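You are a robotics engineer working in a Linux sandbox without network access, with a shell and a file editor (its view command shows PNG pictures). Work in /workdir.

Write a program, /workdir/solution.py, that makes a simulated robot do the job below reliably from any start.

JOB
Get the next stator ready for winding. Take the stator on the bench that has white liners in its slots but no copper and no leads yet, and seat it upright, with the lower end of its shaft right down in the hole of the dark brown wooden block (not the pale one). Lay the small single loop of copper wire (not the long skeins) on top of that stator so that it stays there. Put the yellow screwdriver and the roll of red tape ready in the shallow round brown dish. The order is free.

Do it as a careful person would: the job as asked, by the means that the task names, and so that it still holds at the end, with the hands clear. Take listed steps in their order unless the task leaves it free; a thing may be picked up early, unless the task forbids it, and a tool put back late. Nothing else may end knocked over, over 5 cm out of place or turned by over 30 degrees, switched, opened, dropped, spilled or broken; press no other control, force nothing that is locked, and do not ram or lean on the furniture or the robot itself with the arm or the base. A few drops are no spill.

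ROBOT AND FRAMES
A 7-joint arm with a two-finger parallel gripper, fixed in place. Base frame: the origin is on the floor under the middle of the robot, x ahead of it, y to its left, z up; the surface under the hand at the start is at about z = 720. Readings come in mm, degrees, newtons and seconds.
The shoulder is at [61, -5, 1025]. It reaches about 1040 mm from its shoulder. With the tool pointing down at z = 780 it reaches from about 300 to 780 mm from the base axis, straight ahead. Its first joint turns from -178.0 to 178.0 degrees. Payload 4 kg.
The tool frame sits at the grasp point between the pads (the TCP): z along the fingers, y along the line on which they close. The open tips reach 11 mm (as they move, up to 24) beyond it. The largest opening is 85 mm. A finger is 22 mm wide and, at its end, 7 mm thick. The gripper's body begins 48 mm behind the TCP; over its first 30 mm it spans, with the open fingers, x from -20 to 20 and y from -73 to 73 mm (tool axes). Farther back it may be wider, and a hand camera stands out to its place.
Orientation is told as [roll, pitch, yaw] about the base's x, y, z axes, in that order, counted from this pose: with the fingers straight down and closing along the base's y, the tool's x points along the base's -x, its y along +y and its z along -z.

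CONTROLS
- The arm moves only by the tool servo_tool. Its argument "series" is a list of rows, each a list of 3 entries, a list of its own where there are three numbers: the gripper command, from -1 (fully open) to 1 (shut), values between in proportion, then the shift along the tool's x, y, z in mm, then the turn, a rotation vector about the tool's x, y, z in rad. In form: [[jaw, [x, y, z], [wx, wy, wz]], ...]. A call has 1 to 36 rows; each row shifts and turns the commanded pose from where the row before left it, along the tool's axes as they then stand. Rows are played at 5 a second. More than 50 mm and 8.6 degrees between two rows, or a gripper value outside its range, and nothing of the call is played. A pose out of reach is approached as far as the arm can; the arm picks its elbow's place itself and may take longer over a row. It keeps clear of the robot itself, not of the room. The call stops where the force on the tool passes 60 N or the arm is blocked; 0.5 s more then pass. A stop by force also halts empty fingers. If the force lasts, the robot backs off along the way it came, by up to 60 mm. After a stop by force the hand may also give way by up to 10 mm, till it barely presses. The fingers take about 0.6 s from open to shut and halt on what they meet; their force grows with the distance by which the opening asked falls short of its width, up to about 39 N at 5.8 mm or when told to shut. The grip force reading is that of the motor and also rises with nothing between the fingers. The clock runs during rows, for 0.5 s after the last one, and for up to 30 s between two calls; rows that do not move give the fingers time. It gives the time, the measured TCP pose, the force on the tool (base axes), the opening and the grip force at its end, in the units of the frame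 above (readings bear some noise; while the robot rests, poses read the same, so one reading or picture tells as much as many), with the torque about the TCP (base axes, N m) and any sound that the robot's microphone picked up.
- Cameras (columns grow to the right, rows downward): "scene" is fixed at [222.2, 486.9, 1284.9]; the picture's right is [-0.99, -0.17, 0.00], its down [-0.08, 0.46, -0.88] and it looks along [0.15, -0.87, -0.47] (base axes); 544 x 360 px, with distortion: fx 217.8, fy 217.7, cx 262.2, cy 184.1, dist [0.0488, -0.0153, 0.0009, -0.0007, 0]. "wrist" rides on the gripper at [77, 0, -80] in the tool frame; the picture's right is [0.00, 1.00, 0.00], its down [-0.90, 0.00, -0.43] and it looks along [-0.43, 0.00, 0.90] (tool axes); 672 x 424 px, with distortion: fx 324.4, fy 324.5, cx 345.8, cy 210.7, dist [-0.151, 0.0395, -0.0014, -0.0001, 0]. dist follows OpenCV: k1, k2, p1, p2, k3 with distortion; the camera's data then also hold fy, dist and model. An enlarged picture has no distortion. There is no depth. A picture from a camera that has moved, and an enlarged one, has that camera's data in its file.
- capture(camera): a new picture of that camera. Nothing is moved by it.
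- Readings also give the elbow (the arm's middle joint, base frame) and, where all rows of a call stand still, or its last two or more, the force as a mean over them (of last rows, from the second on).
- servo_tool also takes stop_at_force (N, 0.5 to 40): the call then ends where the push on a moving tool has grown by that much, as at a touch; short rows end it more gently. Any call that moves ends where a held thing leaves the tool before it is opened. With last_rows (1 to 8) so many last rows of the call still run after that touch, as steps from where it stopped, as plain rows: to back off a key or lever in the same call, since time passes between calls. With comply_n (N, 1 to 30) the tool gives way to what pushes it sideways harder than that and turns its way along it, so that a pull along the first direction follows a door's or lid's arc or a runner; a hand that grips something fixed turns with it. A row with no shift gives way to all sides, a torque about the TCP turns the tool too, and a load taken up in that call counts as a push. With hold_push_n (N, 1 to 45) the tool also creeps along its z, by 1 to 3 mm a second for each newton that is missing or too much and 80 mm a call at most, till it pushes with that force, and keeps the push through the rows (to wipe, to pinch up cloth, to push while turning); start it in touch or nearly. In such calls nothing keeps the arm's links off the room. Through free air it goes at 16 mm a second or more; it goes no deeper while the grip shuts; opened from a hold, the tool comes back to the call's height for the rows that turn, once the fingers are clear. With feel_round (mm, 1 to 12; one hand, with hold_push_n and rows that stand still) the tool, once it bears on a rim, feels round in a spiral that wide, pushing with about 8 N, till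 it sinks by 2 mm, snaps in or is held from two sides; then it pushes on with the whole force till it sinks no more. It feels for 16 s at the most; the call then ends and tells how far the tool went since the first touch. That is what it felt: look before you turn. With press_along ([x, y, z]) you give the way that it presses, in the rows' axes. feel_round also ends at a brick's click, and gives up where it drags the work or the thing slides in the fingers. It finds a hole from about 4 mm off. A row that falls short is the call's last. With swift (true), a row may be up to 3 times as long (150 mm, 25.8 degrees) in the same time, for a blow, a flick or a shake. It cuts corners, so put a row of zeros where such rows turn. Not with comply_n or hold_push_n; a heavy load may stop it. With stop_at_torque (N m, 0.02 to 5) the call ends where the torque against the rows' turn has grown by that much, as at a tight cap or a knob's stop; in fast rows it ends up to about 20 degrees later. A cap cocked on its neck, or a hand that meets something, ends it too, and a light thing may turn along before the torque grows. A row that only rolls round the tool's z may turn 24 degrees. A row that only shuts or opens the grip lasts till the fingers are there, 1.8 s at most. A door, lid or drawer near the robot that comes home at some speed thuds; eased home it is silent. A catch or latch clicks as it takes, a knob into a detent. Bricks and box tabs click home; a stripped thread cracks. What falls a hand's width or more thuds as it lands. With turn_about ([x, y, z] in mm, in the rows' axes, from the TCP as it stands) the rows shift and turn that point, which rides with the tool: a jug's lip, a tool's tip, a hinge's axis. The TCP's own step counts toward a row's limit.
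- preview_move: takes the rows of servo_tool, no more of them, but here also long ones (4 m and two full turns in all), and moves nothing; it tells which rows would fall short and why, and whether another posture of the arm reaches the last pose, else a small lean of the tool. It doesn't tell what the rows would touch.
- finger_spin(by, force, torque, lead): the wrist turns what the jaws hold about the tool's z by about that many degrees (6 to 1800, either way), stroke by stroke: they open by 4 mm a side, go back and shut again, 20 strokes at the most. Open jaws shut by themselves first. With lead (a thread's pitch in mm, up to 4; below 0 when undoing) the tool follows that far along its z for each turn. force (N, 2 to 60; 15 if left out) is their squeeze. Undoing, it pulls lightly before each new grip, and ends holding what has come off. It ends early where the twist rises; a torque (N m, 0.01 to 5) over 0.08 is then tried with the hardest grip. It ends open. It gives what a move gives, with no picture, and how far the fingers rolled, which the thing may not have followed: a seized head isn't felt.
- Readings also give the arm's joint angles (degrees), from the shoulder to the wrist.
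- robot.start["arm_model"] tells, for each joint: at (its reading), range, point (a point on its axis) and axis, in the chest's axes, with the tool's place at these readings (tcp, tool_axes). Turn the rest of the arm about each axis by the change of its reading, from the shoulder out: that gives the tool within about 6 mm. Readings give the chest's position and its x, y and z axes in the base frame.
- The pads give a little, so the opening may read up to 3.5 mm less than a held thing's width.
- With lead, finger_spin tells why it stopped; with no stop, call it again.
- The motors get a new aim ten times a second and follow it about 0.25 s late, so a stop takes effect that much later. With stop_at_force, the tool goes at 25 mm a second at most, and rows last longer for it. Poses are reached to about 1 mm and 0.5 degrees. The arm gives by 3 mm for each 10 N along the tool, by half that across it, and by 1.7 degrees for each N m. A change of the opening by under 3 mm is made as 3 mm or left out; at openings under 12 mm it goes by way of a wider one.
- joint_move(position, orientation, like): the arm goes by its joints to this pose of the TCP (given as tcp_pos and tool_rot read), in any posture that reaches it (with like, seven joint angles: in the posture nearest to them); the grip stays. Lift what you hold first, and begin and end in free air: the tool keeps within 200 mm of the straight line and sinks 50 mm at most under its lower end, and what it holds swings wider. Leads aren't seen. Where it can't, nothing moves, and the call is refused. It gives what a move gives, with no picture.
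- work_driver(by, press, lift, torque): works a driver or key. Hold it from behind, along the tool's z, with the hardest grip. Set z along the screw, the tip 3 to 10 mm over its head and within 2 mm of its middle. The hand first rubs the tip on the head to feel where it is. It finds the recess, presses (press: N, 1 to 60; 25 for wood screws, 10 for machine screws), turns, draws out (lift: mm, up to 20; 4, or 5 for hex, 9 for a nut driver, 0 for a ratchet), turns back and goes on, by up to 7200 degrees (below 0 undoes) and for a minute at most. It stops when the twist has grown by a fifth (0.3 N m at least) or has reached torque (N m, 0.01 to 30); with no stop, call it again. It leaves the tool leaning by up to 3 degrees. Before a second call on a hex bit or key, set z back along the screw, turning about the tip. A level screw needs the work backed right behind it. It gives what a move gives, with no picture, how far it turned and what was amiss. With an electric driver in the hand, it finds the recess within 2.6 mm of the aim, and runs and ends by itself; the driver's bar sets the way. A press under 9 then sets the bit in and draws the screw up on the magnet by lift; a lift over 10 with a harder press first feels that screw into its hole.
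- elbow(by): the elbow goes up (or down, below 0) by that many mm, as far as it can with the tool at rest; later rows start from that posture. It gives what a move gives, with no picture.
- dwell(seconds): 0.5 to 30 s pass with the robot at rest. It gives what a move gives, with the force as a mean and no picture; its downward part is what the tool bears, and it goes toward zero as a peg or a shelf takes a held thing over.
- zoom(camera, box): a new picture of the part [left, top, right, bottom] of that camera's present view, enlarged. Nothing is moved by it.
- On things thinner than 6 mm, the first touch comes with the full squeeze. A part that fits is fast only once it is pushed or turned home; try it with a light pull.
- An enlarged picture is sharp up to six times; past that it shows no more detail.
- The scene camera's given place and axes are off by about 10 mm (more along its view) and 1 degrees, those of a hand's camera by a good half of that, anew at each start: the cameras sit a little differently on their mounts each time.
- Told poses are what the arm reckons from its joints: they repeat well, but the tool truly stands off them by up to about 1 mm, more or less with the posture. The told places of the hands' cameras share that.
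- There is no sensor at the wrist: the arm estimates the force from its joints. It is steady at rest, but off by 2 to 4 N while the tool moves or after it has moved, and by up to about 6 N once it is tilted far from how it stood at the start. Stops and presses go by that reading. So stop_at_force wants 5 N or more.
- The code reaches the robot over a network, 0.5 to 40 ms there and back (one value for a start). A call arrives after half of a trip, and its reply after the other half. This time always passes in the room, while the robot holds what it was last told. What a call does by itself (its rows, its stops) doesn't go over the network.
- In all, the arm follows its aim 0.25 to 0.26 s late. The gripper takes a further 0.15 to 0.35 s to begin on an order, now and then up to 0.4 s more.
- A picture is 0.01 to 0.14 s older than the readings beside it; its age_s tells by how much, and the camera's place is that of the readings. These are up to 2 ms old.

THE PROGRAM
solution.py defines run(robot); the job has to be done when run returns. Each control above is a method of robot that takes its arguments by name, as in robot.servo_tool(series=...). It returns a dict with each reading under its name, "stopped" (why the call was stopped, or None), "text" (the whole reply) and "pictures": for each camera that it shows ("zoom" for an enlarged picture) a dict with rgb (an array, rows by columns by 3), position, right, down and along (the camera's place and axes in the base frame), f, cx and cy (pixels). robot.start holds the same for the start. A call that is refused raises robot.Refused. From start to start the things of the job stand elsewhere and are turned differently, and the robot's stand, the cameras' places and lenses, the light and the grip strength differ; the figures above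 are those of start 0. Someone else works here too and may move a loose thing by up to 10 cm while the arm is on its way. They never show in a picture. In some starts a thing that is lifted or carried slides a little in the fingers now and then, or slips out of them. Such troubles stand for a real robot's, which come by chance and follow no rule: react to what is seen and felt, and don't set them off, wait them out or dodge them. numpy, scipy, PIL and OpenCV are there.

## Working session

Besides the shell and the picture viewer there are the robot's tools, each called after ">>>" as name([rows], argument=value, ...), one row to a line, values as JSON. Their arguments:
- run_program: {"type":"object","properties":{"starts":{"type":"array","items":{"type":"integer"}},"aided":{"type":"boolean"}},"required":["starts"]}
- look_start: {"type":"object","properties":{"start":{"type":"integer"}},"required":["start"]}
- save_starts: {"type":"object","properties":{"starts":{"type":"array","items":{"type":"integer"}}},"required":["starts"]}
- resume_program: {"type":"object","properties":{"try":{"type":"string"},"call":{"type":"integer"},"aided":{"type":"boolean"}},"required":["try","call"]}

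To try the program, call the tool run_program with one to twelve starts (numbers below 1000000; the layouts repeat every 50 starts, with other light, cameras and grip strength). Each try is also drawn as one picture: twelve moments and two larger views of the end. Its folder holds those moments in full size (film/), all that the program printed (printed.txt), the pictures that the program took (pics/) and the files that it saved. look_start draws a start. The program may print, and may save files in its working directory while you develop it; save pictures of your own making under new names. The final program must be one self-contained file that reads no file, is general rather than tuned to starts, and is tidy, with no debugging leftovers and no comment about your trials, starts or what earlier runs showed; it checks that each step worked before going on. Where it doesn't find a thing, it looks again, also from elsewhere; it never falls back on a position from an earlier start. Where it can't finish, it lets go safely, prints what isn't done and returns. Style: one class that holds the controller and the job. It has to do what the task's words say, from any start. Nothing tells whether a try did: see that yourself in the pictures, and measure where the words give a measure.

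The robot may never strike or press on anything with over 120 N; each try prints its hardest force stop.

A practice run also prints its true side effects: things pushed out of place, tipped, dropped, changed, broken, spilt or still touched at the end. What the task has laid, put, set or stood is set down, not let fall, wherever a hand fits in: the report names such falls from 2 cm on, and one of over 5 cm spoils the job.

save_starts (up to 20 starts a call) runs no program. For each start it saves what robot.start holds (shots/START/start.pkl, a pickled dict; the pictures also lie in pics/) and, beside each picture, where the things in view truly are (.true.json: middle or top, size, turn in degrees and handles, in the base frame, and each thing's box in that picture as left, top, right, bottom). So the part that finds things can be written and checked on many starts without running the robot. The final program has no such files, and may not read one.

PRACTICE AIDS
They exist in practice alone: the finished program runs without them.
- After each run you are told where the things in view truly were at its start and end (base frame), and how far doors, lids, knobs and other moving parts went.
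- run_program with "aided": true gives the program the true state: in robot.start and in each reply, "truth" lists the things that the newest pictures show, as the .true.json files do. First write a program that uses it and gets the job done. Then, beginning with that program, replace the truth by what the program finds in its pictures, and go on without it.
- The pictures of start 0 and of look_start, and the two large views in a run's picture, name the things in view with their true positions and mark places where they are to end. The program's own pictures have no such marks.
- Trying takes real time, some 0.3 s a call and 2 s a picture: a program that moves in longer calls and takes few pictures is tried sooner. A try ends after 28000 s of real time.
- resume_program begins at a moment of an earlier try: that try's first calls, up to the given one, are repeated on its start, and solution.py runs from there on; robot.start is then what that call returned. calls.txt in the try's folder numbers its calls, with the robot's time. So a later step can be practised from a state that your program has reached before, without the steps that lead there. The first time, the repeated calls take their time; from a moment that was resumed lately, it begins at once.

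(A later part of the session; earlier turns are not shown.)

```bash
cd /workdir; cat src/p2*.py src/p3*.py src/p4*.py
```

```text
    # ------------------------------------------------------------------ the hand's camera

    def look(self):
        self.view = self.view_of(self.robot.capture(camera="wrist")["pictures"]["wrist"])
        if self.bench_colour is not None:
            self.add_layers(self.view)
        return self.view

    def view_of(self, picture):
        """A picture with its camera and the mask of what the fingers leave free."""
        left, _, right = np.linalg.svd(np.column_stack([picture[k] for k in ("right", "down", "along")]))
        view = SimpleNamespace(
            rgb=np.asarray(picture["rgb"]), told_place=np.array(picture["position"], float),
            told_axes=left @ right, dist=np.array(picture["dist"], float),
            matrix=np.array([[picture["f"], 0, picture["cx"]],
                             [0, picture["fy"], picture["cy"]], [0, 0, 1.0]]),
            pos=self.pos, rot=self.rot, opening=self.opening)
        self.correct(view, self.mount_error)
        self.mask_fingers(view)
        return view

    @staticmethod
    def correct(view, error):
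        view.place = view.told_place + view.told_axes @ error[:3]
        view.axes = view.told_axes @ Rotation.from_rotvec(error[3:], degrees=True).as_matrix()

    def mask_fingers(self, view):
        height, width = view.rgb.shape[:2]
        pixels = np.dstack(np.meshgrid(np.arange(1.5, width, 4), np.arange(1.5, height, 4)))
        rays = self.rays(view, pixels) @ view.axes.T @ view.rot
        eye = view.rot.T @ (view.place - view.pos)
        hidden = np.zeros(pixels.shape[:2], bool)
        for face in (19.0, 12.0, 4.0, -4.0, -12.0):
            reach = (face - eye[0]) / np.minimum(rays[..., 0], -1e-6)
            back = self.tip_reach(view.opening) - eye[2] - reach * rays[..., 2]
            out = np.abs(eye[1] + reach * rays[..., 1]) - view.opening / 2
            thick = np.interp(back, [0, 10, 28, 40], [9, 15, 19, 70])
            inner = np.interp(back, [40, 75], [-2, -25])
            hidden |= (back > (-2 if face < 15 else 42)) & (out > inner) & (out < thick)
        view.free = cv2.resize((~hidden).astype(np.float32), (width, height))

    def rays(self, view, pixels):
        """Unit rays through these pixels, in the camera's axes."""
        flat = cv2.undistortPointsIter(np.reshape(pixels, (-1, 1, 2)).astype(float), view.matrix,
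                                       view.dist, None, None, (cv2.TERM_CRITERIA_COUNT, 20, 0))
        rays = self.unit(np.column_stack([flat[:, 0], np.ones(len(flat))]))
        return rays.reshape(np.shape(pixels)[:-1] + (3,))

    @staticmethod
    def project(view, points):
        """Columns and rows at which these points show; far outside for those that don't."""
        local = (points - view.place).astype(np.float32) @ view.axes.astype(np.float32)
        depth = np.maximum(local[..., 2], 1.0)
        x, y = local[..., 0] / depth, local[..., 1] / depth
        k1, k2, p1, p2, k3 = view.dist.astype(np.float32)
        r2 = x * x + y * y
        outside = r2 > 2.2
        r2 = np.minimum(r2, 2.2)
        gain = 1 + r2 * (k1 + r2 * (k2 + r2 * k3))
        (fx, _, cx), (_, fy, cy) = view.matrix[:2].astype(np.float32)
        column = fx * (x * gain + 2 * p1 * x * y + p2 * (r2 + 2 * x * x)) + cx
        row = fy * (y * gain + p1 * (r2 + 2 * y * y) + 2 * p2 * x * y) + cy
        return np.where(outside, np.float32(-99), column), row

    def sample(self, view, layer, points):
        """A layer of the picture, read at a two-dimensional array of points."""
        return cv2.remap(layer, *self.project(view, points), cv2.INTER_LINEAR)

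    def calibrate(self, views):
        """Find how the camera truly sits on the hand, from features that the views share."""
        sift, matcher, features, pairs = cv2.SIFT_create(1500, 3, 0.012), cv2.BFMatcher(), [], []
        for view in views:
            grey = cv2.cvtColor(view.rgb, cv2.COLOR_RGB2GRAY)
            free = cv2.erode((view.free > 0.5).astype(np.uint8), np.ones((25, 25), np.uint8))
            points, codes = sift.detectAndCompute(grey, free)
            if len(points) < 10:
                continue
            rays = self.rays(view, np.array([p.pt for p in points]) - 0.25)
            for other, other_rays, other_codes in features:
                good = np.array([(a.queryIdx, a.trainIdx)
                                 for a, b in matcher.knnMatch(codes, other_codes, k=2)
                                 if a.distance < 0.78 * b.distance]).reshape(-1, 2).astype(int)
                pairs.append((view, other, rays[good[:, 0]], other_rays[good[:, 1]]))
            features.append((view, rays, codes))

        def misses(error):
            for view in views:
                self.correct(view, error)
            found = []
            for view, other, rays, other_rays in pairs:
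                a, b = rays @ view.axes.T, other_rays @ other.axes.T
                line = self.unit(other.place - view.place)
                spread = np.sqrt(2 - (a @ line) ** 2 - (b @ line) ** 2)
                found.append(view.matrix[0, 0] * (np.cross(a, b) @ line) / spread)
            return np.concatenate(found)

        error = np.zeros(6)
        for limit in (20.0, 5.0, 1.5):
            keep = np.abs(misses(error)) < limit
            error = least_squares(lambda e: np.r_[misses(e)[keep], e / [12, 12, 12, 2, 2, 2]],
                                  error, loss="soft_l1", f_scale=limit / 4).x
        misses(error)
        self.mount_error = error
        for view in views:
            self.mask_fingers(view)
        return keep.sum()


    # ------------------------------------------------------------------ colours

    @staticmethod
    def log_colour(view):
        """Brightness, redness and yellowness of each pixel, on a logarithmic scale."""
        log = np.log(cv2.GaussianBlur(view.rgb.astype(np.float32), (0, 0), 0.7) + 6)
        return cv2.transform(log, np.float32([[0, 1, 0], [1, -1, 0], [0, 1, -1]]))

    def note_bench_colour(self, views):
        """All colours are judged against the bare bench, the commonest dark thing in sight."""
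        points, seen = self.plan(BENCH_MIDDLE, 330, 6.0, BENCH), []
        for view in views:
            free = self.sample(view, view.free, points) > 0.99
            seen.append(self.sample(view, self.log_colour(view), points)[free])
        seen = np.concatenate(seen)
        low, high = np.percentile(seen[:, 0], [15, 45])
        self.bench_colour = np.median(seen[(seen[:, 0] >= low) & (seen[:, 0] <= high)], axis=0)

    def add_layers(self, view):
        """Soft masks, from 0 to 1, of the materials that the job's things are made of."""
        def ramp(values, none, full):
            return np.clip((values - none) / (full - none), 0, 1)

        light, red, yellow = cv2.split(self.log_colour(view) - self.bench_colour)
        pale = light - 2.5 * red
        ground = cv2.morphologyEx(pale, cv2.MORPH_OPEN, np.ones((11, 11), np.uint8))
        liner = (ramp(pale - ground, 0.35, 0.9) * ramp(ground, 0.3, -0.1)
                 * ramp(red, 0.12, 0.02) * ramp(red, -0.4, -0.25))
        layers = {
            "light": light,
            "red": red,
            "pale": pale,
            "tape": ramp(red, 0.35, 0.55) * ramp(yellow, 0.3, 0.15) * ramp(light, -1.1, -0.8),
            "amber": ramp(yellow, 0.5, 0.85),
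            "black": ramp(light, 0.4, 0.0) * ramp(yellow, 0.4, 0.15) * ramp(red, 0.15, 0.03),
            "copper": ramp(red, 0.14, 0.3) * ramp(light, 0.5, 0.0) * ramp(yellow, 0.7, 0.5)
            * ramp(yellow, -0.02, 0.08),
            "wood": ramp(light, 0.0, 0.2) * ramp(light, 1.1, 0.85) * ramp(red, 0.02, 0.08),
            "ruddy": ramp(red - yellow, -0.14, -0.05),
            "blue": ramp(red, -0.35, -0.55) * ramp(yellow, -0.15, -0.3),
            "dark": ramp(light, -0.6, -1.0),
            "brown": ramp(red, 0.05, 0.15) * ramp(red, 0.6, 0.45) * ramp(red - yellow, 0.0, 0.08),
            "speckle": ramp(cv2.GaussianBlur(liner, (0, 0), 4), 0.0, 0.2),
        }
        view.layers = {name: np.dstack([layer, view.free]).astype(np.float32)
                       for name, layer in layers.items()}

    @staticmethod
    def plan(middle, reach, pitch, height):
        """A level square grid of points."""
        steps = np.arange(-reach, reach + pitch / 2, pitch)
        x, y = np.meshgrid(middle[0] + steps, middle[1] + steps)
        return np.dstack([x, y, np.full_like(x, height)])

    # ------------------------------------------------------------------ the things' shapes

    @staticmethod
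    def egg(length, width, z, taper=0.0, count=48):
        """An oval outline from its half sizes, narrower towards +x by taper."""
        t = (np.arange(count) + 0.5) * 2 * np.pi / count
        return np.column_stack([length * np.cos(t), np.sin(t) * (width - taper * np.cos(t)),
                                np.full(count, z)])

    @classmethod
    def rings(cls, radii, z, count=48):
        """Circles about the z axis, ordered by bearing."""
        return np.stack([cls.egg(r, r, z, 0, count) for r in radii], 1).reshape(-1, 3)

    @classmethod
    def square(cls, half):
        circle = cls.rings([1.0], 0)
        return half * circle / np.abs(circle).max(1, keepdims=True)

    @staticmethod
    def strip(start, end, sides, z=0.0, count=8):
        return np.array([[x, y, z] for x in np.linspace(start, end, count) for y in sides], float)

    @classmethod
    def liners(cls, margin, z):
        """The outlines of a stator's two rings of slot liners."""
        found = []
        for slot in range(28):
            middle, length, width = ((50.5, 6.5, 4.0), (35.4, 6.6, 3.3))[slot % 2]
            outline = cls.egg(length + margin, width + margin, z, -0.45 * (width + margin), 6)
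            found.append((outline + [middle, 0, 0]) @ cls.turned("z", slot * 360 / 28))
        return np.concatenate(found)

    @classmethod
    def make_shapes(cls):
        """Each thing's look and size, in its own frame.

        rest: the frame's height over the bench. turns: the bearings worth telling apart.
        patches: (layer, whether it shows there, points).
        edges: (layer, a clear contrast, points on its high side, points on its low side).
        play: how far a fit may turn it about its axes. outline: its lowest, outermost points.
        bulk: the cylinders that the hand keeps clear of, as x and z of the top, and radius.
        """
        rings, strip, square = cls.rings, cls.strip, cls.square

        def shape(rest, patches, edges=(), turns=(0,), play=(0, 0, 0), outline=None, bulk=()):
            return SimpleNamespace(rest=rest, patches=patches, edges=edges, turns=turns,
                                   play=np.array(play, float), outline=outline, bulk=bulk)

        def edge(layer, clear, high, low):
            """A wide pair of point sets to catch an edge, and a narrow one to pin it down."""
            inward = 0.3 * (low - high)
            return layer, clear, np.r_[high, high + inward], np.r_[low, low - inward]

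        def sectors(layer, points, count=4):
            return [(layer, True, part) for part in np.array_split(points, count)]

        def loop(length, width, taper):
            def line(margin):
                return cls.egg(length + margin, width + margin, 0, taper)
            return shape(
                4, sectors("copper", line(0)) + [("copper", False, line(m)) for m in (-10, 11)],
                [("copper", 0.6, line(2), line(6.5)), ("copper", 0.6, line(-2), line(-6.5))],
                turns=range(0, 360, 15), play=(8, 8, 15), outline=line(5)[::6] - 4 * UP)

        return {
            "tape": shape(
                19, sectors("tape", rings([23, 27], 0, 24))
                + [("tape", False, rings([5, 12], 0, 12)), ("tape", False, rings([46], -8))],
                [edge("tape", 0.6, rings([21.5], 0, 32), rings([17.5], 0, 32)),
                 edge("tape", 0.6, rings([29], 0, 16), rings([33], 0, 16))],
                play=(12, 12, 0), outline=rings([31], -19, 12), bulk=[(0, 0, 31)]),
            "screwdriver": shape(
                12, [("amber", True, strip(-56, -49, [-4, 0, 4], 4, 4)),
                     ("black", True, strip(-42, -22, [-5, 0, 5], 4)),
                     ("amber", True, strip(-13, 22, [-5, 0, 5], 4)),
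                     ("amber", False, strip(-82, -68, [-4, 0, 4], 0, 4)),
                     ("amber", False, strip(-60, 80, [-17, 17], 0, 16))],
                [edge("amber", 0.6, strip(-14, 16, [-7, 7]), strip(-14, 16, [-12, 12])),
                 edge("amber", 0.6, strip(40, 80, [-2, 2]), strip(40, 80, [-7, 7])),
                 edge("black", 0.6, strip(-42, -22, [-8, 8]), strip(-42, -22, [-13, 13])),
                 edge("amber", 0.6, strip(-50, -16, [-6, -2, 2, 6], 9, 2),
                      strip(-45, -21, [-6, -2, 2, 6], 9, 2))],
                turns=range(0, 360, 8), play=(0, 12, 10), outline=strip(-62, 132, [0], -11, 12),
                bulk=[(x, 10, 14) for x in range(-50, 130, 20)]),
            "loop": loop(36.5, 20.5, 6.8),
            "squeezed loop": loop(40, 14.5, 2.5),
            "block": shape(
                45, [("wood", True, np.r_[square(22), square(48)]), ("ruddy", True, square(35)),
                     ("dark", True, rings([2, 5], 0, 8))],
                [edge("light", 0.8, rings([11.5], 0), rings([7.5], 0)),
                 edge("light", 0.4, square(53), square(57))],
                turns=range(0, 90, 10), play=(0, 0, 10), bulk=[(0, 0, 78)]),
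            "dish": shape(
                40, sectors("brown", rings([75, 85, 95], -4), 2)
                + [("brown", False, rings([110, 116], -6)), ("brown", True, rings([40, 55], -33))],
                [edge("red", 0.12, rings([98], 0, 72), rings([104], 0, 72))], bulk=[(0, 0, 101)]),
            "stator": shape(
                38, sectors("speckle", rings([35, 43, 50], 0)) + [("copper", False, rings([25, 35], 0))],
                [("pale", 1.0, cls.liners(0, 0), cls.liners(2.2, -1)),
                 ("light", 0.8, rings([6.4], SHAFT_TOP, 24), rings([4.2], SHAFT_TOP, 24))],
                play=(22, 22, 20), outline=np.r_[rings([61], -19, 12), [SHAFT_END * UP]],
                bulk=[(0, 20, 62), (0, SHAFT_TOP, 25)]),
            "wound stator": shape(
                45, sectors("speckle", rings([30, 42], -5), 2)
                + [("copper", True, rings([26, 32], 3)), ("black", True, rings([6, 14], 0)),
                   ("speckle", False, rings([58, 64], -5)), ("black", False, rings([62, 70], -20))],
                bulk=[(0, 0, 52), (0, 80, 45)]),
            "spool": shape(
                92, sectors("blue", rings([22, 40, 56], 0)) + [("blue", False, rings([68], 0))],
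                bulk=[(0, 0, 61)]),
        }

    # ------------------------------------------------------------------ finding things

    def search(self, name, views, middle, reach, rise=0.0):
        """The likeliest level poses of a thing within reach of middle, from plan views."""
        shape, pitch, plans = self.shapes[name], 2.5, {}
        height = BENCH + shape.rest + rise
        half = int(max(np.linalg.norm(p, axis=1).max() for _, _, p in shape.patches) / pitch) + 2
        inner = np.s_[half:-half, half:-half]
        for layer, _, points in shape.patches:
            if (layer, points[0, 2]) not in plans:
                grid = self.plan(middle, reach + half * pitch, pitch, height + points[0, 2])
                seen = np.array([self.sample(view, view.layers[layer], grid) for view in views])
                seen[..., 0] *= seen[..., 1]
                seen = seen.sum(axis=0)
                plans[layer, points[0, 2]] = seen / np.maximum(seen[..., 1:], 1)
        scores = np.ones((len(shape.turns),) + grid[inner].shape[:2], np.float32)
        for score, angle in zip(scores, shape.turns):
            for layer, shows, points in shape.patches:
                kernel = np.zeros((2 * half + 1, 2 * half + 1), np.float32)
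                cells = np.rint(points @ self.turned("z", -angle) / pitch).astype(int) + half
                np.add.at(kernel, (cells[:, 1], cells[:, 0]), 1 / len(points))
                total, free = cv2.split(cv2.filter2D(plans[layer, points[0, 2]], -1, kernel)[inner])
                share = np.maximum(total, 0) / (free + 0.15)
                score *= share if shows else 1 - share
        best, found = scores.max(axis=0), []
        while len(found) < 3 and best.max() ** (1 / len(shape.patches)) > 0.35:
            row, column = np.unravel_index(best.argmax(), best.shape)
            place = np.r_[grid[inner][row, column, :2], height]
            found.append(SimpleNamespace(
                place=place, rot=self.turned("z", shape.turns[scores[:, row, column].argmax()]),
                patches=best.max() ** (1 / len(shape.patches))))
            best[self.apart(grid[inner], place) < 25] = 0
        return found

    def agreement(self, shape, views, places, rots):
        """For many poses: how well the patches match, and how well the edges do."""
        def seen(layer, points):
            spots = places[:, None] + points.astype(np.float32) @ rots.transpose(0, 2, 1)
            found = np.hstack([self.sample(view, view.layers[layer], spots) for view in views])
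            return found[..., 0], found[..., 1]

        def mean(values, free):
            return (values * free).sum(1) / (free.sum(1) + 0.15 * free.shape[1] / len(views))

        patches, edges = [], []
        for layer, shows, points in shape.patches:
            share = mean(*seen(layer, points))
            patches.append(share if shows else 1 - share)
        for layer, clear, high_side, low_side in shape.edges:
            (high, high_free), (low, low_free) = seen(layer, high_side), seen(layer, low_side)
            edges.append([np.tanh((high - low) / clear), high_free * low_free])
        return np.prod(patches, axis=0) ** (1 / len(patches)), mean(*np.concatenate(edges, axis=-1))

    def fit(self, name, views, guess, shift, turn, tries=300, frame=np.eye(3)):
        """Improve a pose, within about shift (frame's axes) and turn (degrees, its own axes)."""
        spread, elite = np.r_[shift, np.radians(turn)], np.zeros((1, 6))
        for stage in range(16):
            count = tries if stage < 3 else 200
            noise = self.random.normal(size=(count, 6)) * spread * 0.6 * 0.76 ** stage
            steps = np.r_[elite, elite[self.random.integers(len(elite), size=count)] + noise]
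            places = (guess.place + steps[:, :3] @ frame.T).astype(np.float32)
            rots = (guess.rot @ Rotation.from_rotvec(steps[:, 3:]).as_matrix()).astype(np.float32)
            patches, edges = self.agreement(self.shapes[name], views, places, rots)
            order = np.argsort(-(edges + 0.3 * patches))
            elite = steps[order[:max(3, 24 - 3 * stage)]]
        best = order[0]
        return SimpleNamespace(name=name, place=places[best].astype(float), edges=edges[best],
                               rot=Rotation.from_matrix(rots[best]).as_matrix(), patches=patches[best])

    def find(self, name, views, middle, reach, rise=0.0):
        """The pose of a thing that lies within reach of middle, so high over the bench, or None."""
        free = rise > 0 or name == "stator"
        shift, turn = [8, 8, 3 * free], self.shapes[name].play * [free, free, 1]
        found = [self.fit(name, views, guess, shift, turn, 3000 if name == "stator" else 400)
                 for guess in self.search(name, views, middle, reach, rise)]
        found = [self.fit(name, views, thing, np.divide(shift, 3), turn / 5) for thing in found]
        found = [thing for thing in found if thing.edges > 0.33 and thing.patches > 0.5]
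        return max(found, key=lambda thing: thing.edges + thing.patches, default=None)
```

```bash
cd /workdir; cat src/p5*.py src/dev.py
```

```text
    # ------------------------------------------------------------------ looking for things

    def look_over_bench(self):
        views = []
        for x, y, distance, heading, slant in SURVEY:
            self.travel(*self.viewpoint(np.array([x, y, BENCH]), distance, heading, slant))
            views.append(self.look())
        return views

    def survey(self):
        """Look over the bench, calibrate the camera and note where everything lies."""
        views = [self.view_of(self.robot.start["pictures"]["wrist"])]
        side = np.sign(self.reply["joint angles"][6])
        self.travel(*self.viewpoint(np.array([600.0, -60.0, BENCH]), 420, side * 120, 25))
        views += [self.look()] + self.look_over_bench()
        self.calibrate(views)
        self.note_bench_colour(views)
        for view in views:
            self.add_layers(view)
        for name in ("spool", "wound stator"):
            for thing in self.search(name, views, BENCH_MIDDLE, BENCH_REACH)[:1]:
                if thing.patches > 0.45:
                    self.things[name] = thing
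        for name in ("dish", "block", *HOMES):
            self.note(name, views, BENCH_MIDDLE, BENCH_REACH)

    def note(self, name, views, middle, reach):
        """Look for a thing in these views, on the bench or where it belongs, and remember it."""
        found = [self.find(name, views, middle, reach)]
        home, rise = HOMES.get(name, (None, 0))
        if home in self.things and self.apart(self.things[home].place, middle) < reach + 60:
            found.append(self.find(name, views, self.things[home].place, 70, rise))
        found = [thing for thing in found if thing]
        if found:
            self.things[name] = max(found, key=lambda thing: thing.edges + thing.patches)
        return bool(found)

    def overlook(self, target, distance):
        """Take a picture of a place from wherever is handiest."""
        poses = [(abs(slant - 10) * 0.4, self.viewpoint(target, distance, heading, slant))
                 for heading in range(0, 360, 20) for slant in (25, 10, -5, -20)]
        self.travel(*min(poses, key=lambda p: p[0] + self.awkwardness(*p[1]))[1])
        return self.look()

    def locate(self, name):
        """Find a thing afresh, with an empty hand: where it last was, then all over the bench."""
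        self.grip(85)
        if name in self.things:
            last = self.things[name].place
            for distance in (270, 400):
                if self.note(name, [self.overlook(last, distance)], last, distance * 0.55):
                    return self.things[name]
        views = self.look_over_bench()
        for some in [views] + [[view] for view in views]:
            if self.note(name, some, BENCH_MIDDLE, BENCH_REACH):
                last = self.things[name].place
                if self.note(name, [self.overlook(last, 270)], last, 130):
                    return self.things[name]
        self.things.pop(name, None)
        raise RuntimeError(f"the {name} is not to be found")

    def hover(self, name, plan):
        """Go to where plan(thing) says and look, till the thing is seen to stay put.

        The plan gives the pose to look from, and the pose to go on to, which is returned.
        """
        for _ in range(5):
            last = self.things[name]
            self.travel(*plan(last)[0])
            self.check_hold(self.look())
            if self.note(name, [self.view], last.place, 130):
                if self.apart(self.things[name].place, last.place) < 12:
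                    return plan(self.things[name])[1]
            elif self.held:
                self.find_while_carrying(name)
            else:
                self.locate(name)
        raise RuntimeError(f"the {name} was not seen to lie still")

    def find_while_carrying(self, name):
        """Look for a thing from higher up and to either side, without tilting what is held."""
        last, pos = self.things[name].place, self.pos
        for side in (0, 90, -90):
            self.travel(pos + 80 * UP + side * self.rot[:, 1], self.rot)
            if self.note(name, [self.look()], last, 150):
                return
        raise RuntimeError(f"the {name} is not to be seen")

    # ------------------------------------------------------------------ holding things

    def take(self, name, shape=None):
        """Note that the hand now holds this thing, how, and where it came from."""
        thing = self.things.pop(name)
        self.held = SimpleNamespace(
            name=name, shape=shape or name, place=self.rot.T @ (thing.place - self.pos),
            rot=self.rot.T @ thing.rot, width=self.opening, source=(self.pos, self.rot))
        self.held.place[1] = 0

    def in_hand(self):
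        """Where the held thing is, in the base frame."""
        return SimpleNamespace(place=self.pos + self.rot @ self.held.place,
                               rot=self.rot @ self.held.rot)

    def tool_for(self, place, rot):
        """The tool's pose that brings the held thing to this pose."""
        tool = rot @ self.held.rot.T
        return place - tool @ self.held.place, tool

    def check_hold(self, view=None):
        """Make sure that a held thing is still in the hand; with a view, see how it now sits."""
        if self.held and self.opening < self.held.width - 6:
            raise RuntimeError(f"the {self.held.name} has slipped out of the fingers")
        if self.held and view:
            play = self.shapes[self.held.shape].play
            seen = self.fit(self.held.shape, [view], self.in_hand(), [6, 1, 6], play * 0.6, 1500, self.rot)
            seen = self.fit(self.held.shape, [view], seen, [2, 0.5, 2], play * 0.15, 300, self.rot)
            if seen.edges < 0.22:
                raise RuntimeError(f"the {self.held.name} is not seen where it was held")
            self.held.place = self.rot.T @ (seen.place - self.pos)
            self.held.rot = self.rot.T @ seen.rot

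    def release(self, wider, back):
        """Open the fingers a little and draw them back from the thing, which stays where it is."""
        self.grip(self.held.width + wider)
        self.things[self.held.name] = self.in_hand()
        self.held = None
        self.go(self.pos + back, step=15)

    def recover(self):
        """After trouble: put back what is still held, and get the hand clear."""
        if self.held:
            self.read(self.robot.dwell(seconds=1))
            if self.opening > self.held.width - 6:
                pos, rot = self.held.source
                try:
                    self.travel(pos + 40 * UP, rot, step=25)
                except RuntimeError:
                    pos, rot = np.r_[self.pos[:2], pos[2]], self.rot
                self.move(pos, rot, step=4, touch=6)
            self.grip(self.held.width + 20)
            thing = self.things[self.held.name] = self.in_hand()
            thing.place[2] = BENCH + self.shapes[self.held.name].rest
            self.held = None
        elif self.opening < 70:
            self.grip(self.opening + 15)
        self.move(self.pos - 50 * self.rot[:, 2] + 20 * UP, step=15)

    def hover_to_pinch(self, name, headings, along, height, width, upright=2):
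        """Hover over a flat thing and give the pose for a grip from above.

        The fingertips come to stand along the thing's x axis and so high over the bench.
        upright is the cost of each degree that the tool leans.
        """
        def poses(thing, heading, lean):
            rot = self.pointing(self.bearing(thing.rot[:, 0]) + heading, lean)
            tips = thing.place + along * thing.rot[:, 0]
            tips[2] += height - self.shapes[name].rest + 11 * abs(rot[2, 0])
            pos = tips - self.tip_reach(width) * rot[:, 2]
            return (pos - 65 * rot[:, 2], rot), (pos, rot)

        def plan(thing):
            options = [(abs(lean) * upright, poses(thing, heading, lean))
                       for heading in headings for lean in range(-28, 29, 4)]
            return min(options, key=lambda o: o[0] + self.awkwardness(*o[1][1], but=name))[1]

        self.grip(85)
        return self.hover(name, plan)

    def close_in(self, name, pose, opening, width):
        """Bring the fingers round a rigid thing and grip it."""
        self.grip(opening)
        self.go(pose[0] - 40 * pose[1][:, 2], pose[1], step=15)
        if self.move(*pose, step=5, touch=9) and np.linalg.norm(self.pos - pose[0]) > 4:
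            raise RuntimeError(f"the fingers met something at the {name}")
        self.grip(0)
        if abs(self.opening - width) > 6:
            raise RuntimeError(f"the fingers missed the {name}")
        self.take(name)

    def lower(self, pos, rot, clear, past):
        """Lower the held thing from clear above a pose till it touches, or is past the pose.

        Gives how far above the pose it has stopped.
        """
        self.go(pos + clear * UP, rot, step=10)
        self.check_hold()
        self.move(pos - past * UP, rot, step=3, touch=6)
        self.check_hold()
        return self.pos[2] - pos[2]

    # ------------------------------------------------------------------ the job's steps

    def lay_in_dish(self, offsets, pitch, wider):
        """Lift the held thing and set it down in the dish, where there is the most room.

        It lies at one of the offsets from the middle, along and across its x axis, which
        is tilted up by pitch.
        """
        name = self.held.name
        height = BENCH + self.shapes[name].rest + HOMES[name][1]

        def plan(dish):
            poses = [self.tool_for(np.r_[dish.place[:2], height] + self.turned("z", bearing) @ [*offset, 0],
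                                   self.turned("z", bearing) @ self.turned("y", -pitch))
                     for bearing in range(0, 360, 15) for offset in offsets]
            pos, rot = min(poses, key=lambda pose: self.awkwardness(*pose, but="dish"))
            return (pos + 70 * UP, rot), (pos, rot)

        self.go(self.pos + 30 * UP, step=10)
        for _ in range(3):
            if self.lower(*self.hover("dish", plan), clear=25, past=2) < 12:
                return self.release(wider, 60 * UP)
        raise RuntimeError(f"the {name} doesn't go down into the dish")

    def put_tape_in_dish(self):
        pos, rot = self.hover_to_pinch("tape", range(0, 360, 15), along=0, height=6, width=61)
        self.things["tape"].rot = self.turned("z", self.bearing(rot[:, 0]))
        self.close_in("tape", (pos, rot), opening=85, width=61)
        self.lay_in_dish([(50, 0), (-50, 0)], pitch=0, wider=10)

    def put_screwdriver_in_dish(self):
        pose = self.hover_to_pinch("screwdriver", (0, 180), along=0, height=4, width=19)
        self.close_in("screwdriver", pose, opening=44, width=19)
        self.lay_in_dish([(-12, 18), (-12, -18)], pitch=8, wider=14)

    def plan_stator_grip(self, stator):
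        """Take the shaft from the side and above, which keeps the heavy load near the shoulder."""
        axis = stator.rot[:, 2]
        pos, lean = stator.place + 50 * axis, self.swing(UP, axis).as_matrix()
        rot = min((lean @ self.pointing(heading, 55) for heading in range(0, 360, 5)),
                  key=lambda r: self.awkwardness(pos, r, "stator") + max(0, self.stretch(pos, r) - 600))
        return (pos - 60 * rot[:, 2] + 35 * UP, rot), (pos, rot)

    def draw_stator_out(self):
        """Far out the arm can't bear the whole stator, so it rises as it is drawn in."""
        start = self.pos[2]
        for count in range(1, 15):
            disc = self.in_hand().place
            if np.hypot(*disc[:2]) < 780 and self.gaps(disc[None])[0] > 85:
                break
            inward = self.bearing(-disc)

            def merit(turn):
                ahead = disc + np.outer([20, 40], self.level(inward + turn))
                return np.minimum(self.gaps(ahead), 80).sum() - abs(turn) * 0.15

            way = self.level(inward + max(range(-70, 71, 5), key=merit))
            self.move(self.pos + 20 * way + (5 if count == 1 else 2) * UP, step=7)
            self.check_hold()
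        self.held.source = np.r_[self.pos[:2], start], self.rot
        self.go(np.r_[self.pos[:2], start + 35], step=10)

    def plan_seating(self, block):
        """The pose with the shaft down in the hole, and one beside it from which the hole shows."""
        place = block.place - (HOLE_DEPTH + SHAFT_END) * UP
        rot = self.in_hand().rot
        upright = self.swing(rot[:, 2], UP).as_matrix() @ rot
        options = []
        for turn in range(0, 360, 10):
            pos, tool = self.tool_for(place, self.turned("z", turn) @ upright)
            for side in (-125, 125):
                aside = pos + (HOLE_DEPTH + 22) * UP + self.turned("z", self.bearing(tool[:, 2])) @ [-80, side, 0]
                cost = (self.awkwardness(pos, tool, "block") + self.awkwardness(aside, tool, "block")
                        + max(0, 360 - self.stretch(pos, tool)) + 0.3 * self.apart(aside, BENCH_MIDDLE))
                options.append((cost, (aside, tool), (pos, tool)))
        return min(options, key=lambda option: option[0])[1:]

    def seat_stator(self):
        if "block" not in self.things:
            self.locate("block")
        self.locate("stator")
        self.grip(50)
        self.close_in("stator", self.hover("stator", self.plan_stator_grip), opening=50, width=15)
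        self.draw_stator_out()
        for _ in range(4):
            pos, rot = self.hover("block", self.plan_seating)
            self.go(pos + (HOLE_DEPTH + 15) * UP, rot, step=25)
            self.check_hold(self.look())
            rot = self.in_hand().rot
            pose = self.tool_for(self.things["block"].place - (HOLE_DEPTH + SHAFT_END) * UP,
                                 self.swing(rot[:, 2], UP).as_matrix() @ rot)
            if abs(self.lower(*pose, clear=HOLE_DEPTH + 6, past=9)) < 5:
                return self.release(30, 40 * UP - 50 * self.rot[:, 2])
            self.go(pose[0] + (HOLE_DEPTH + 22) * UP, step=10)
        raise RuntimeError("the shaft doesn't go into the hole")

    def squeeze_loop(self):
        """Close on the thin loop in short stages, with the fingertips sliding on the bench."""
        pos, rot = self.hover_to_pinch("loop", (0, 180), along=-4, height=1, width=70, upright=8)
        self.grip(70)
        self.go(pos - 10 * rot[:, 2], rot, step=15)
        for _ in range(3):
            self.move(pos - 6 * UP, step=2, touch=5)
            if self.pos[2] < pos[2] + 2:
                break
        rows, last = [], self.opening
        for opening in (63, 56, 49, 42, 35):
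            self.jaw = 1 - opening / 42.5
            rise = self.tip_reach(opening) - self.tip_reach(last)
            rows += [[self.jaw, [0, 0, 0], [0, 0, 0]], [self.jaw, [0, 0, -0.7 * rise], [0, 0, 0]]]
            last = opening
        self.read(self.robot.servo_tool(series=rows))
        self.take("loop", "squeezed loop")
        self.go(self.pos + 20 * UP, step=5)
        self.go(self.pos + 50 * UP, step=15)
        self.check_hold(self.look())

    def lay_loop(self):
        """Squeeze the loop from outside, so that it stays level, and lower it over the shaft."""
        def plan(stator):
            place = stator.place + (BEARING_TOP + 5) * UP
            rot = self.in_hand().rot
            pos, tool = min((self.tool_for(place, self.turned("z", turn) @ rot) for turn in range(0, 360, 15)),
                            key=lambda pose: self.awkwardness(*pose, but="stator"))
            return (pos + (SHAFT_TOP + 5) * UP, tool), (pos, tool)

        if not self.in_place("stator"):
            raise RuntimeError("the loop has to wait for the stator")
        self.squeeze_loop()
        if self.lower(*self.hover("stator", plan), clear=SHAFT_TOP - BEARING_TOP + 5, past=0) > 8:
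            self.go(self.pos + 70 * UP, step=10)
            raise RuntimeError("the loop doesn't go down over the shaft")
        self.release(28, 75 * UP)

    # ------------------------------------------------------------------ the whole job

    def in_place(self, name):
        """Whether a thing, as last seen, is where it belongs."""
        thing, home = self.things.get(name), self.things.get(HOMES[name][0])
        if thing is None or home is None:
            return False
        if name == "stator":
            end = thing.place + SHAFT_END * thing.rot[:, 2]
            return (thing.rot[2, 2] > np.cos(np.radians(6)) and self.apart(end, home.place) < 130
                    and abs(end[2] - home.place[2] + HOLE_DEPTH) < 8)
        if name == "loop":
            return self.apart(thing.place, home.place) < 35 and thing.place[2] > home.place[2] - 5
        return self.apart(thing.place, home.place) < 65

    def loop_lies_on(self, stator):
        """Whether the last picture shows copper all round the stator's shaft."""
        points = stator.place + self.rings(np.arange(19, 52, 1.5), 5, 60)
        copper = self.sample(self.view, self.view.layers["copper"], points.reshape(6, -1, 3))
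        self.dev_copper = copper.prod(axis=-1).mean(axis=1)
        return np.sum(copper.prod(axis=-1).mean(axis=1) > 0.04) >= 4

    def confirm(self, name):
        """Look whether a thing is where it belongs; where it isn't, find it."""
        if name == "stator":
            self.locate(name)
        else:
            home = self.locate(HOMES[name][0])
            if name == "loop" and self.loop_lies_on(home):
                self.things[name] = SimpleNamespace(place=home.place, rot=home.rot)
            elif not self.note(name, [self.view], home.place, 100):
                self.locate(name)
        return self.in_place(name)

    def see_to(self, name, step):
        """Carry out a step till it is seen to have worked."""
        for attempt in range(5):
            try:
                if attempt or name not in self.things or HOMES[name][0] not in self.things:
                    if self.confirm(name):
                        return True
                step()
                if self.confirm(name):
                    return True
            except RuntimeError as trouble:
                print(f"With the {name}: {trouble}.")
                self.recover()
        return False

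    def work(self):
        steps = {"tape": self.put_tape_in_dish, "screwdriver": self.put_screwdriver_in_dish,
                 "stator": self.seat_stator, "loop": self.lay_loop}
        self.survey()
        undone = [name for name, step in steps.items() if not self.see_to(name, step)]
        print("Not in place: " + ", ".join(undone) + "." if undone else "The job is done.")


def run(robot):
    WindingPrep(robot).work()


# ---- development wrapper
import pickle, sys, time, traceback
np.set_printoptions(precision=1, suppress=True, linewidth=200)
TN={'tape':'insulating tape','screwdriver':'taped screwdriver','loop':'small copper coil','block':'dark varnishing stand','dish':'ceiling fan cover','stator':'lined stator'}
LOG=open('log.txt','w'); say=print
def print(*a):
    say(*a,file=LOG,flush=True)
    if isinstance(a[0],str) and a[0].split()[0] in('With','Not','The'): say(*a)
class Spy:
    def __init__(s, robot): s.r=robot; s.n=0; s.start=robot.start; s.Refused=robot.Refused; s.T={}; s.note(robot.start)
    def note(s,r):
        for t in r.get('truth') or []:
            o=s.T.get(t['name']); s.T[t['name']]=t
            if o and 'centre' in t and np.linalg.norm(np.subtract(o['centre'],t['centre']))>3: print('      truth',t['name'],t['centre'],t.get('yaw'),t.get('tilt'))
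    def __getattr__(s,k):
        def f(**a):
            r=getattr(s.r,k)(**a); s.n+=1
            if k=='capture': s.note(r)
            else:
                print('  #%d %s t=%.0f'%(s.n,k[:5],r['time_s']),np.array(r['tcp_pos']),np.array(r['tool_rot']).round(),'op',r['opening'],'F',np.array(r['ft_force']),'q',np.array(r['joint angles']).round().astype(int),r['stopped'] or '', *[l for l in r['text'].split('\n') if 'ound' in l or 'heard' in l])
            return r
        return f
class Dev(WindingPrep):
    saved=[]
    def look(s):
        v=super().look(); k=SimpleNamespace(**{a:b for a,b in vars(v).items() if a not in('free','layers')}); k.truth=dict(s.robot.T); k.label=sys._getframe(1).f_code.co_name; k.held=s.held and SimpleNamespace(**vars(s.held)); s.saved.append(k)
        print('  #%d LOOK %d'%(s.robot.n,len(s.saved)-1),k.label); return v
    def view_of(s,p):
        v=super().view_of(p)
        if not s.saved: k=SimpleNamespace(**{a:b for a,b in vars(v).items() if a!='free'}); k.truth=dict(s.robot.T); k.label='start'; k.held=None; s.saved.append(k)
        return v
    def note(s,name,views,m,r):
        ok=super().note(name,views,m,r); t=s.things.get(name)
        print('NOTE',name,ok and (t.place,'yaw %.0f tilt %.1f p%.2f e%.2f'%(s.bearing(t.rot[:,0]),np.degrees(np.arccos(min(1,t.rot[2,2]))),t.patches,t.edges))); return ok
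    def fit(s,*a,**k):
        s.last_fit=super().fit(*a,**k); return s.last_fit
    def check_hold(s,view=None):
        if s.held and view: p,r=s.held.place,s.held.rot
        try: super().check_hold(view)
        finally:
            if s.held and view: print('HOLD',s.held.name,s.held.place,'moved',s.held.place-p,'turned',np.degrees(Rotation.from_matrix(s.held.rot@r.T).as_rotvec()),'e%.2f p%.2f'%(s.last_fit.edges,s.last_fit.patches))
    def lower(s,*a,**k):
        d=super().lower(*a,**k); print('LOWER %.1f'%d); return d
    def confirm(s,name):
        ok=super().confirm(name); print('CONFIRM',name,ok,getattr(s,'dev_copper',np.zeros(0))*100 if name=='loop' else ''); return ok
    def survey(s):
        super().survey(); print('CAL',s.mount_error,s.bench_colour*10,[(n,s.things[n].place,round(float(s.things[n].patches),2)) for n in ('spool','wound stator') if n in s.things])
def run(robot):
    j=Dev(Spy(robot))
    try: j.work()
    except Exception: traceback.print_exc(file=sys.stdout)
    finally: pickle.dump((j.mount_error,j.saved),open('views.pkl','wb'))
```

```bash
cd /workdir; cat /tmp/t.py; cat tools/lab.py; cat tools/show.py; ls runs; ls runs/012_start1
```

```text
import sys; sys.path.insert(0,'tools')
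from lab import *
np.set_printoptions(precision=1,suppress=True,linewidth=170)
j,ns=job(); M=ns['BENCH_MIDDLE']
TN={'tape':'insulating tape','screwdriver':'taped screwdriver','loop':'small copper coil','block':'dark varnishing stand','dish':'ceiling fan cover','stator':'lined stator'}
close={'tape':13,'screwdriver':10,'loop':9,'block':11,'dish':12,'stator':7}
for s in (1,3,5,6,9,13):
    vs=load(j,'runs/010_start%s/views.pkl'%s); T=vs[-1].truth
    for n in ('spool','wound stator'):
        print(s,n.replace(' ','_'),[(g.place,round(float(g.patches),2)) for g in j.search(n,vs[:7],M,500)])
    for n in TN:
        c=np.array(T[TN[n]]['centre']); out='%d %-11s'%(s,n)
        for V,m,r in ((vs[:7],M,500),([vs[close[n]]],c,130)):
            free=n=='stator'
            for g in j.search(n,V,m,r):
                f=j.fit(n,V,g,[8,8,3*free],j.shapes[n].play*[free,free,1],3000 if free else 400)
                out+=' %s p%.2f e%.2f'%((f.place-c)[:2],f.patches,f.edges)
            out+=' ||'
        print(out)
import sys,pickle,glob,time,types
import numpy as np,cv2
def job(parts=None):
    src=''.join(open(f).read() for f in sorted(glob.glob('/workdir/src/p[0-9]*.py')))
    ns={'__name__':'sol'}; exec(compile(src,'sol.py','exec'),ns)
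    C=ns['WindingPrep']; st=pickle.load(open('/workdir/shots/0/start.pkl','rb'))
    return C(types.SimpleNamespace(start=st)),ns
def load(j,f):
    e,vs=pickle.load(open(f,'rb')); j.mount_error=e
    for v in vs:
        j.correct(v,e); j.mask_fingers(v)
    j.note_bench_colour(vs[:7])
    for v in vs: j.add_layers(v)
    return vs
def grid(ims,cols,out='/workdir/view/a.png',scale=1):
    ims=[np.dstack([i]*3) if i.ndim==2 else i for i in ims]
    ims=[np.clip(i*255,0,255).astype(np.uint8) if i.dtype!=np.uint8 else i for i in ims]
    h=max(i.shape[0] for i in ims);w=max(i.shape[1] for i in ims); rows=-(-len(ims)//cols)
    M=np.zeros((rows*h,cols*w,3),np.uint8)
    for k,i in enumerate(ims): M[k//cols*h:k//cols*h+i.shape[0],k%cols*w:k%cols*w+i.shape[1]]=i
    cv2.imwrite(out,cv2.resize(M[...,::-1],None,fx=scale,fy=scale,interpolation=cv2.INTER_AREA if scale<1 else cv2.INTER_CUBIC))
import sys; sys.path.insert(0,'/workdir/tools')
from lab import *
run=glob.glob('/workdir/runs/%s*'%sys.argv[1])[0]
e,vs=pickle.load(open(run+'/views.pkl','rb'))
ids=[int(a) for a in sys.argv[4:]]
ims=[]
for k in ids:
    im=vs[k].rgb.copy(); cv2.putText(im,'%d %s'%(k,vs[k].label),(5,20),0,0.7,(255,255,0),2); ims.append(im)
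grid(ims,int(sys.argv[2]),scale=float(sys.argv[3]))
002_start1
004_start0
005_start0
006_start0
007_start0
008_start0
009_start0
010_start1
010_start13
010_start3
010_start5
010_start6
010_start9
011_start1
012_start1
calls.txt
film
film.png
log.txt
pics
printed.txt
solution.py
views.pkl
```

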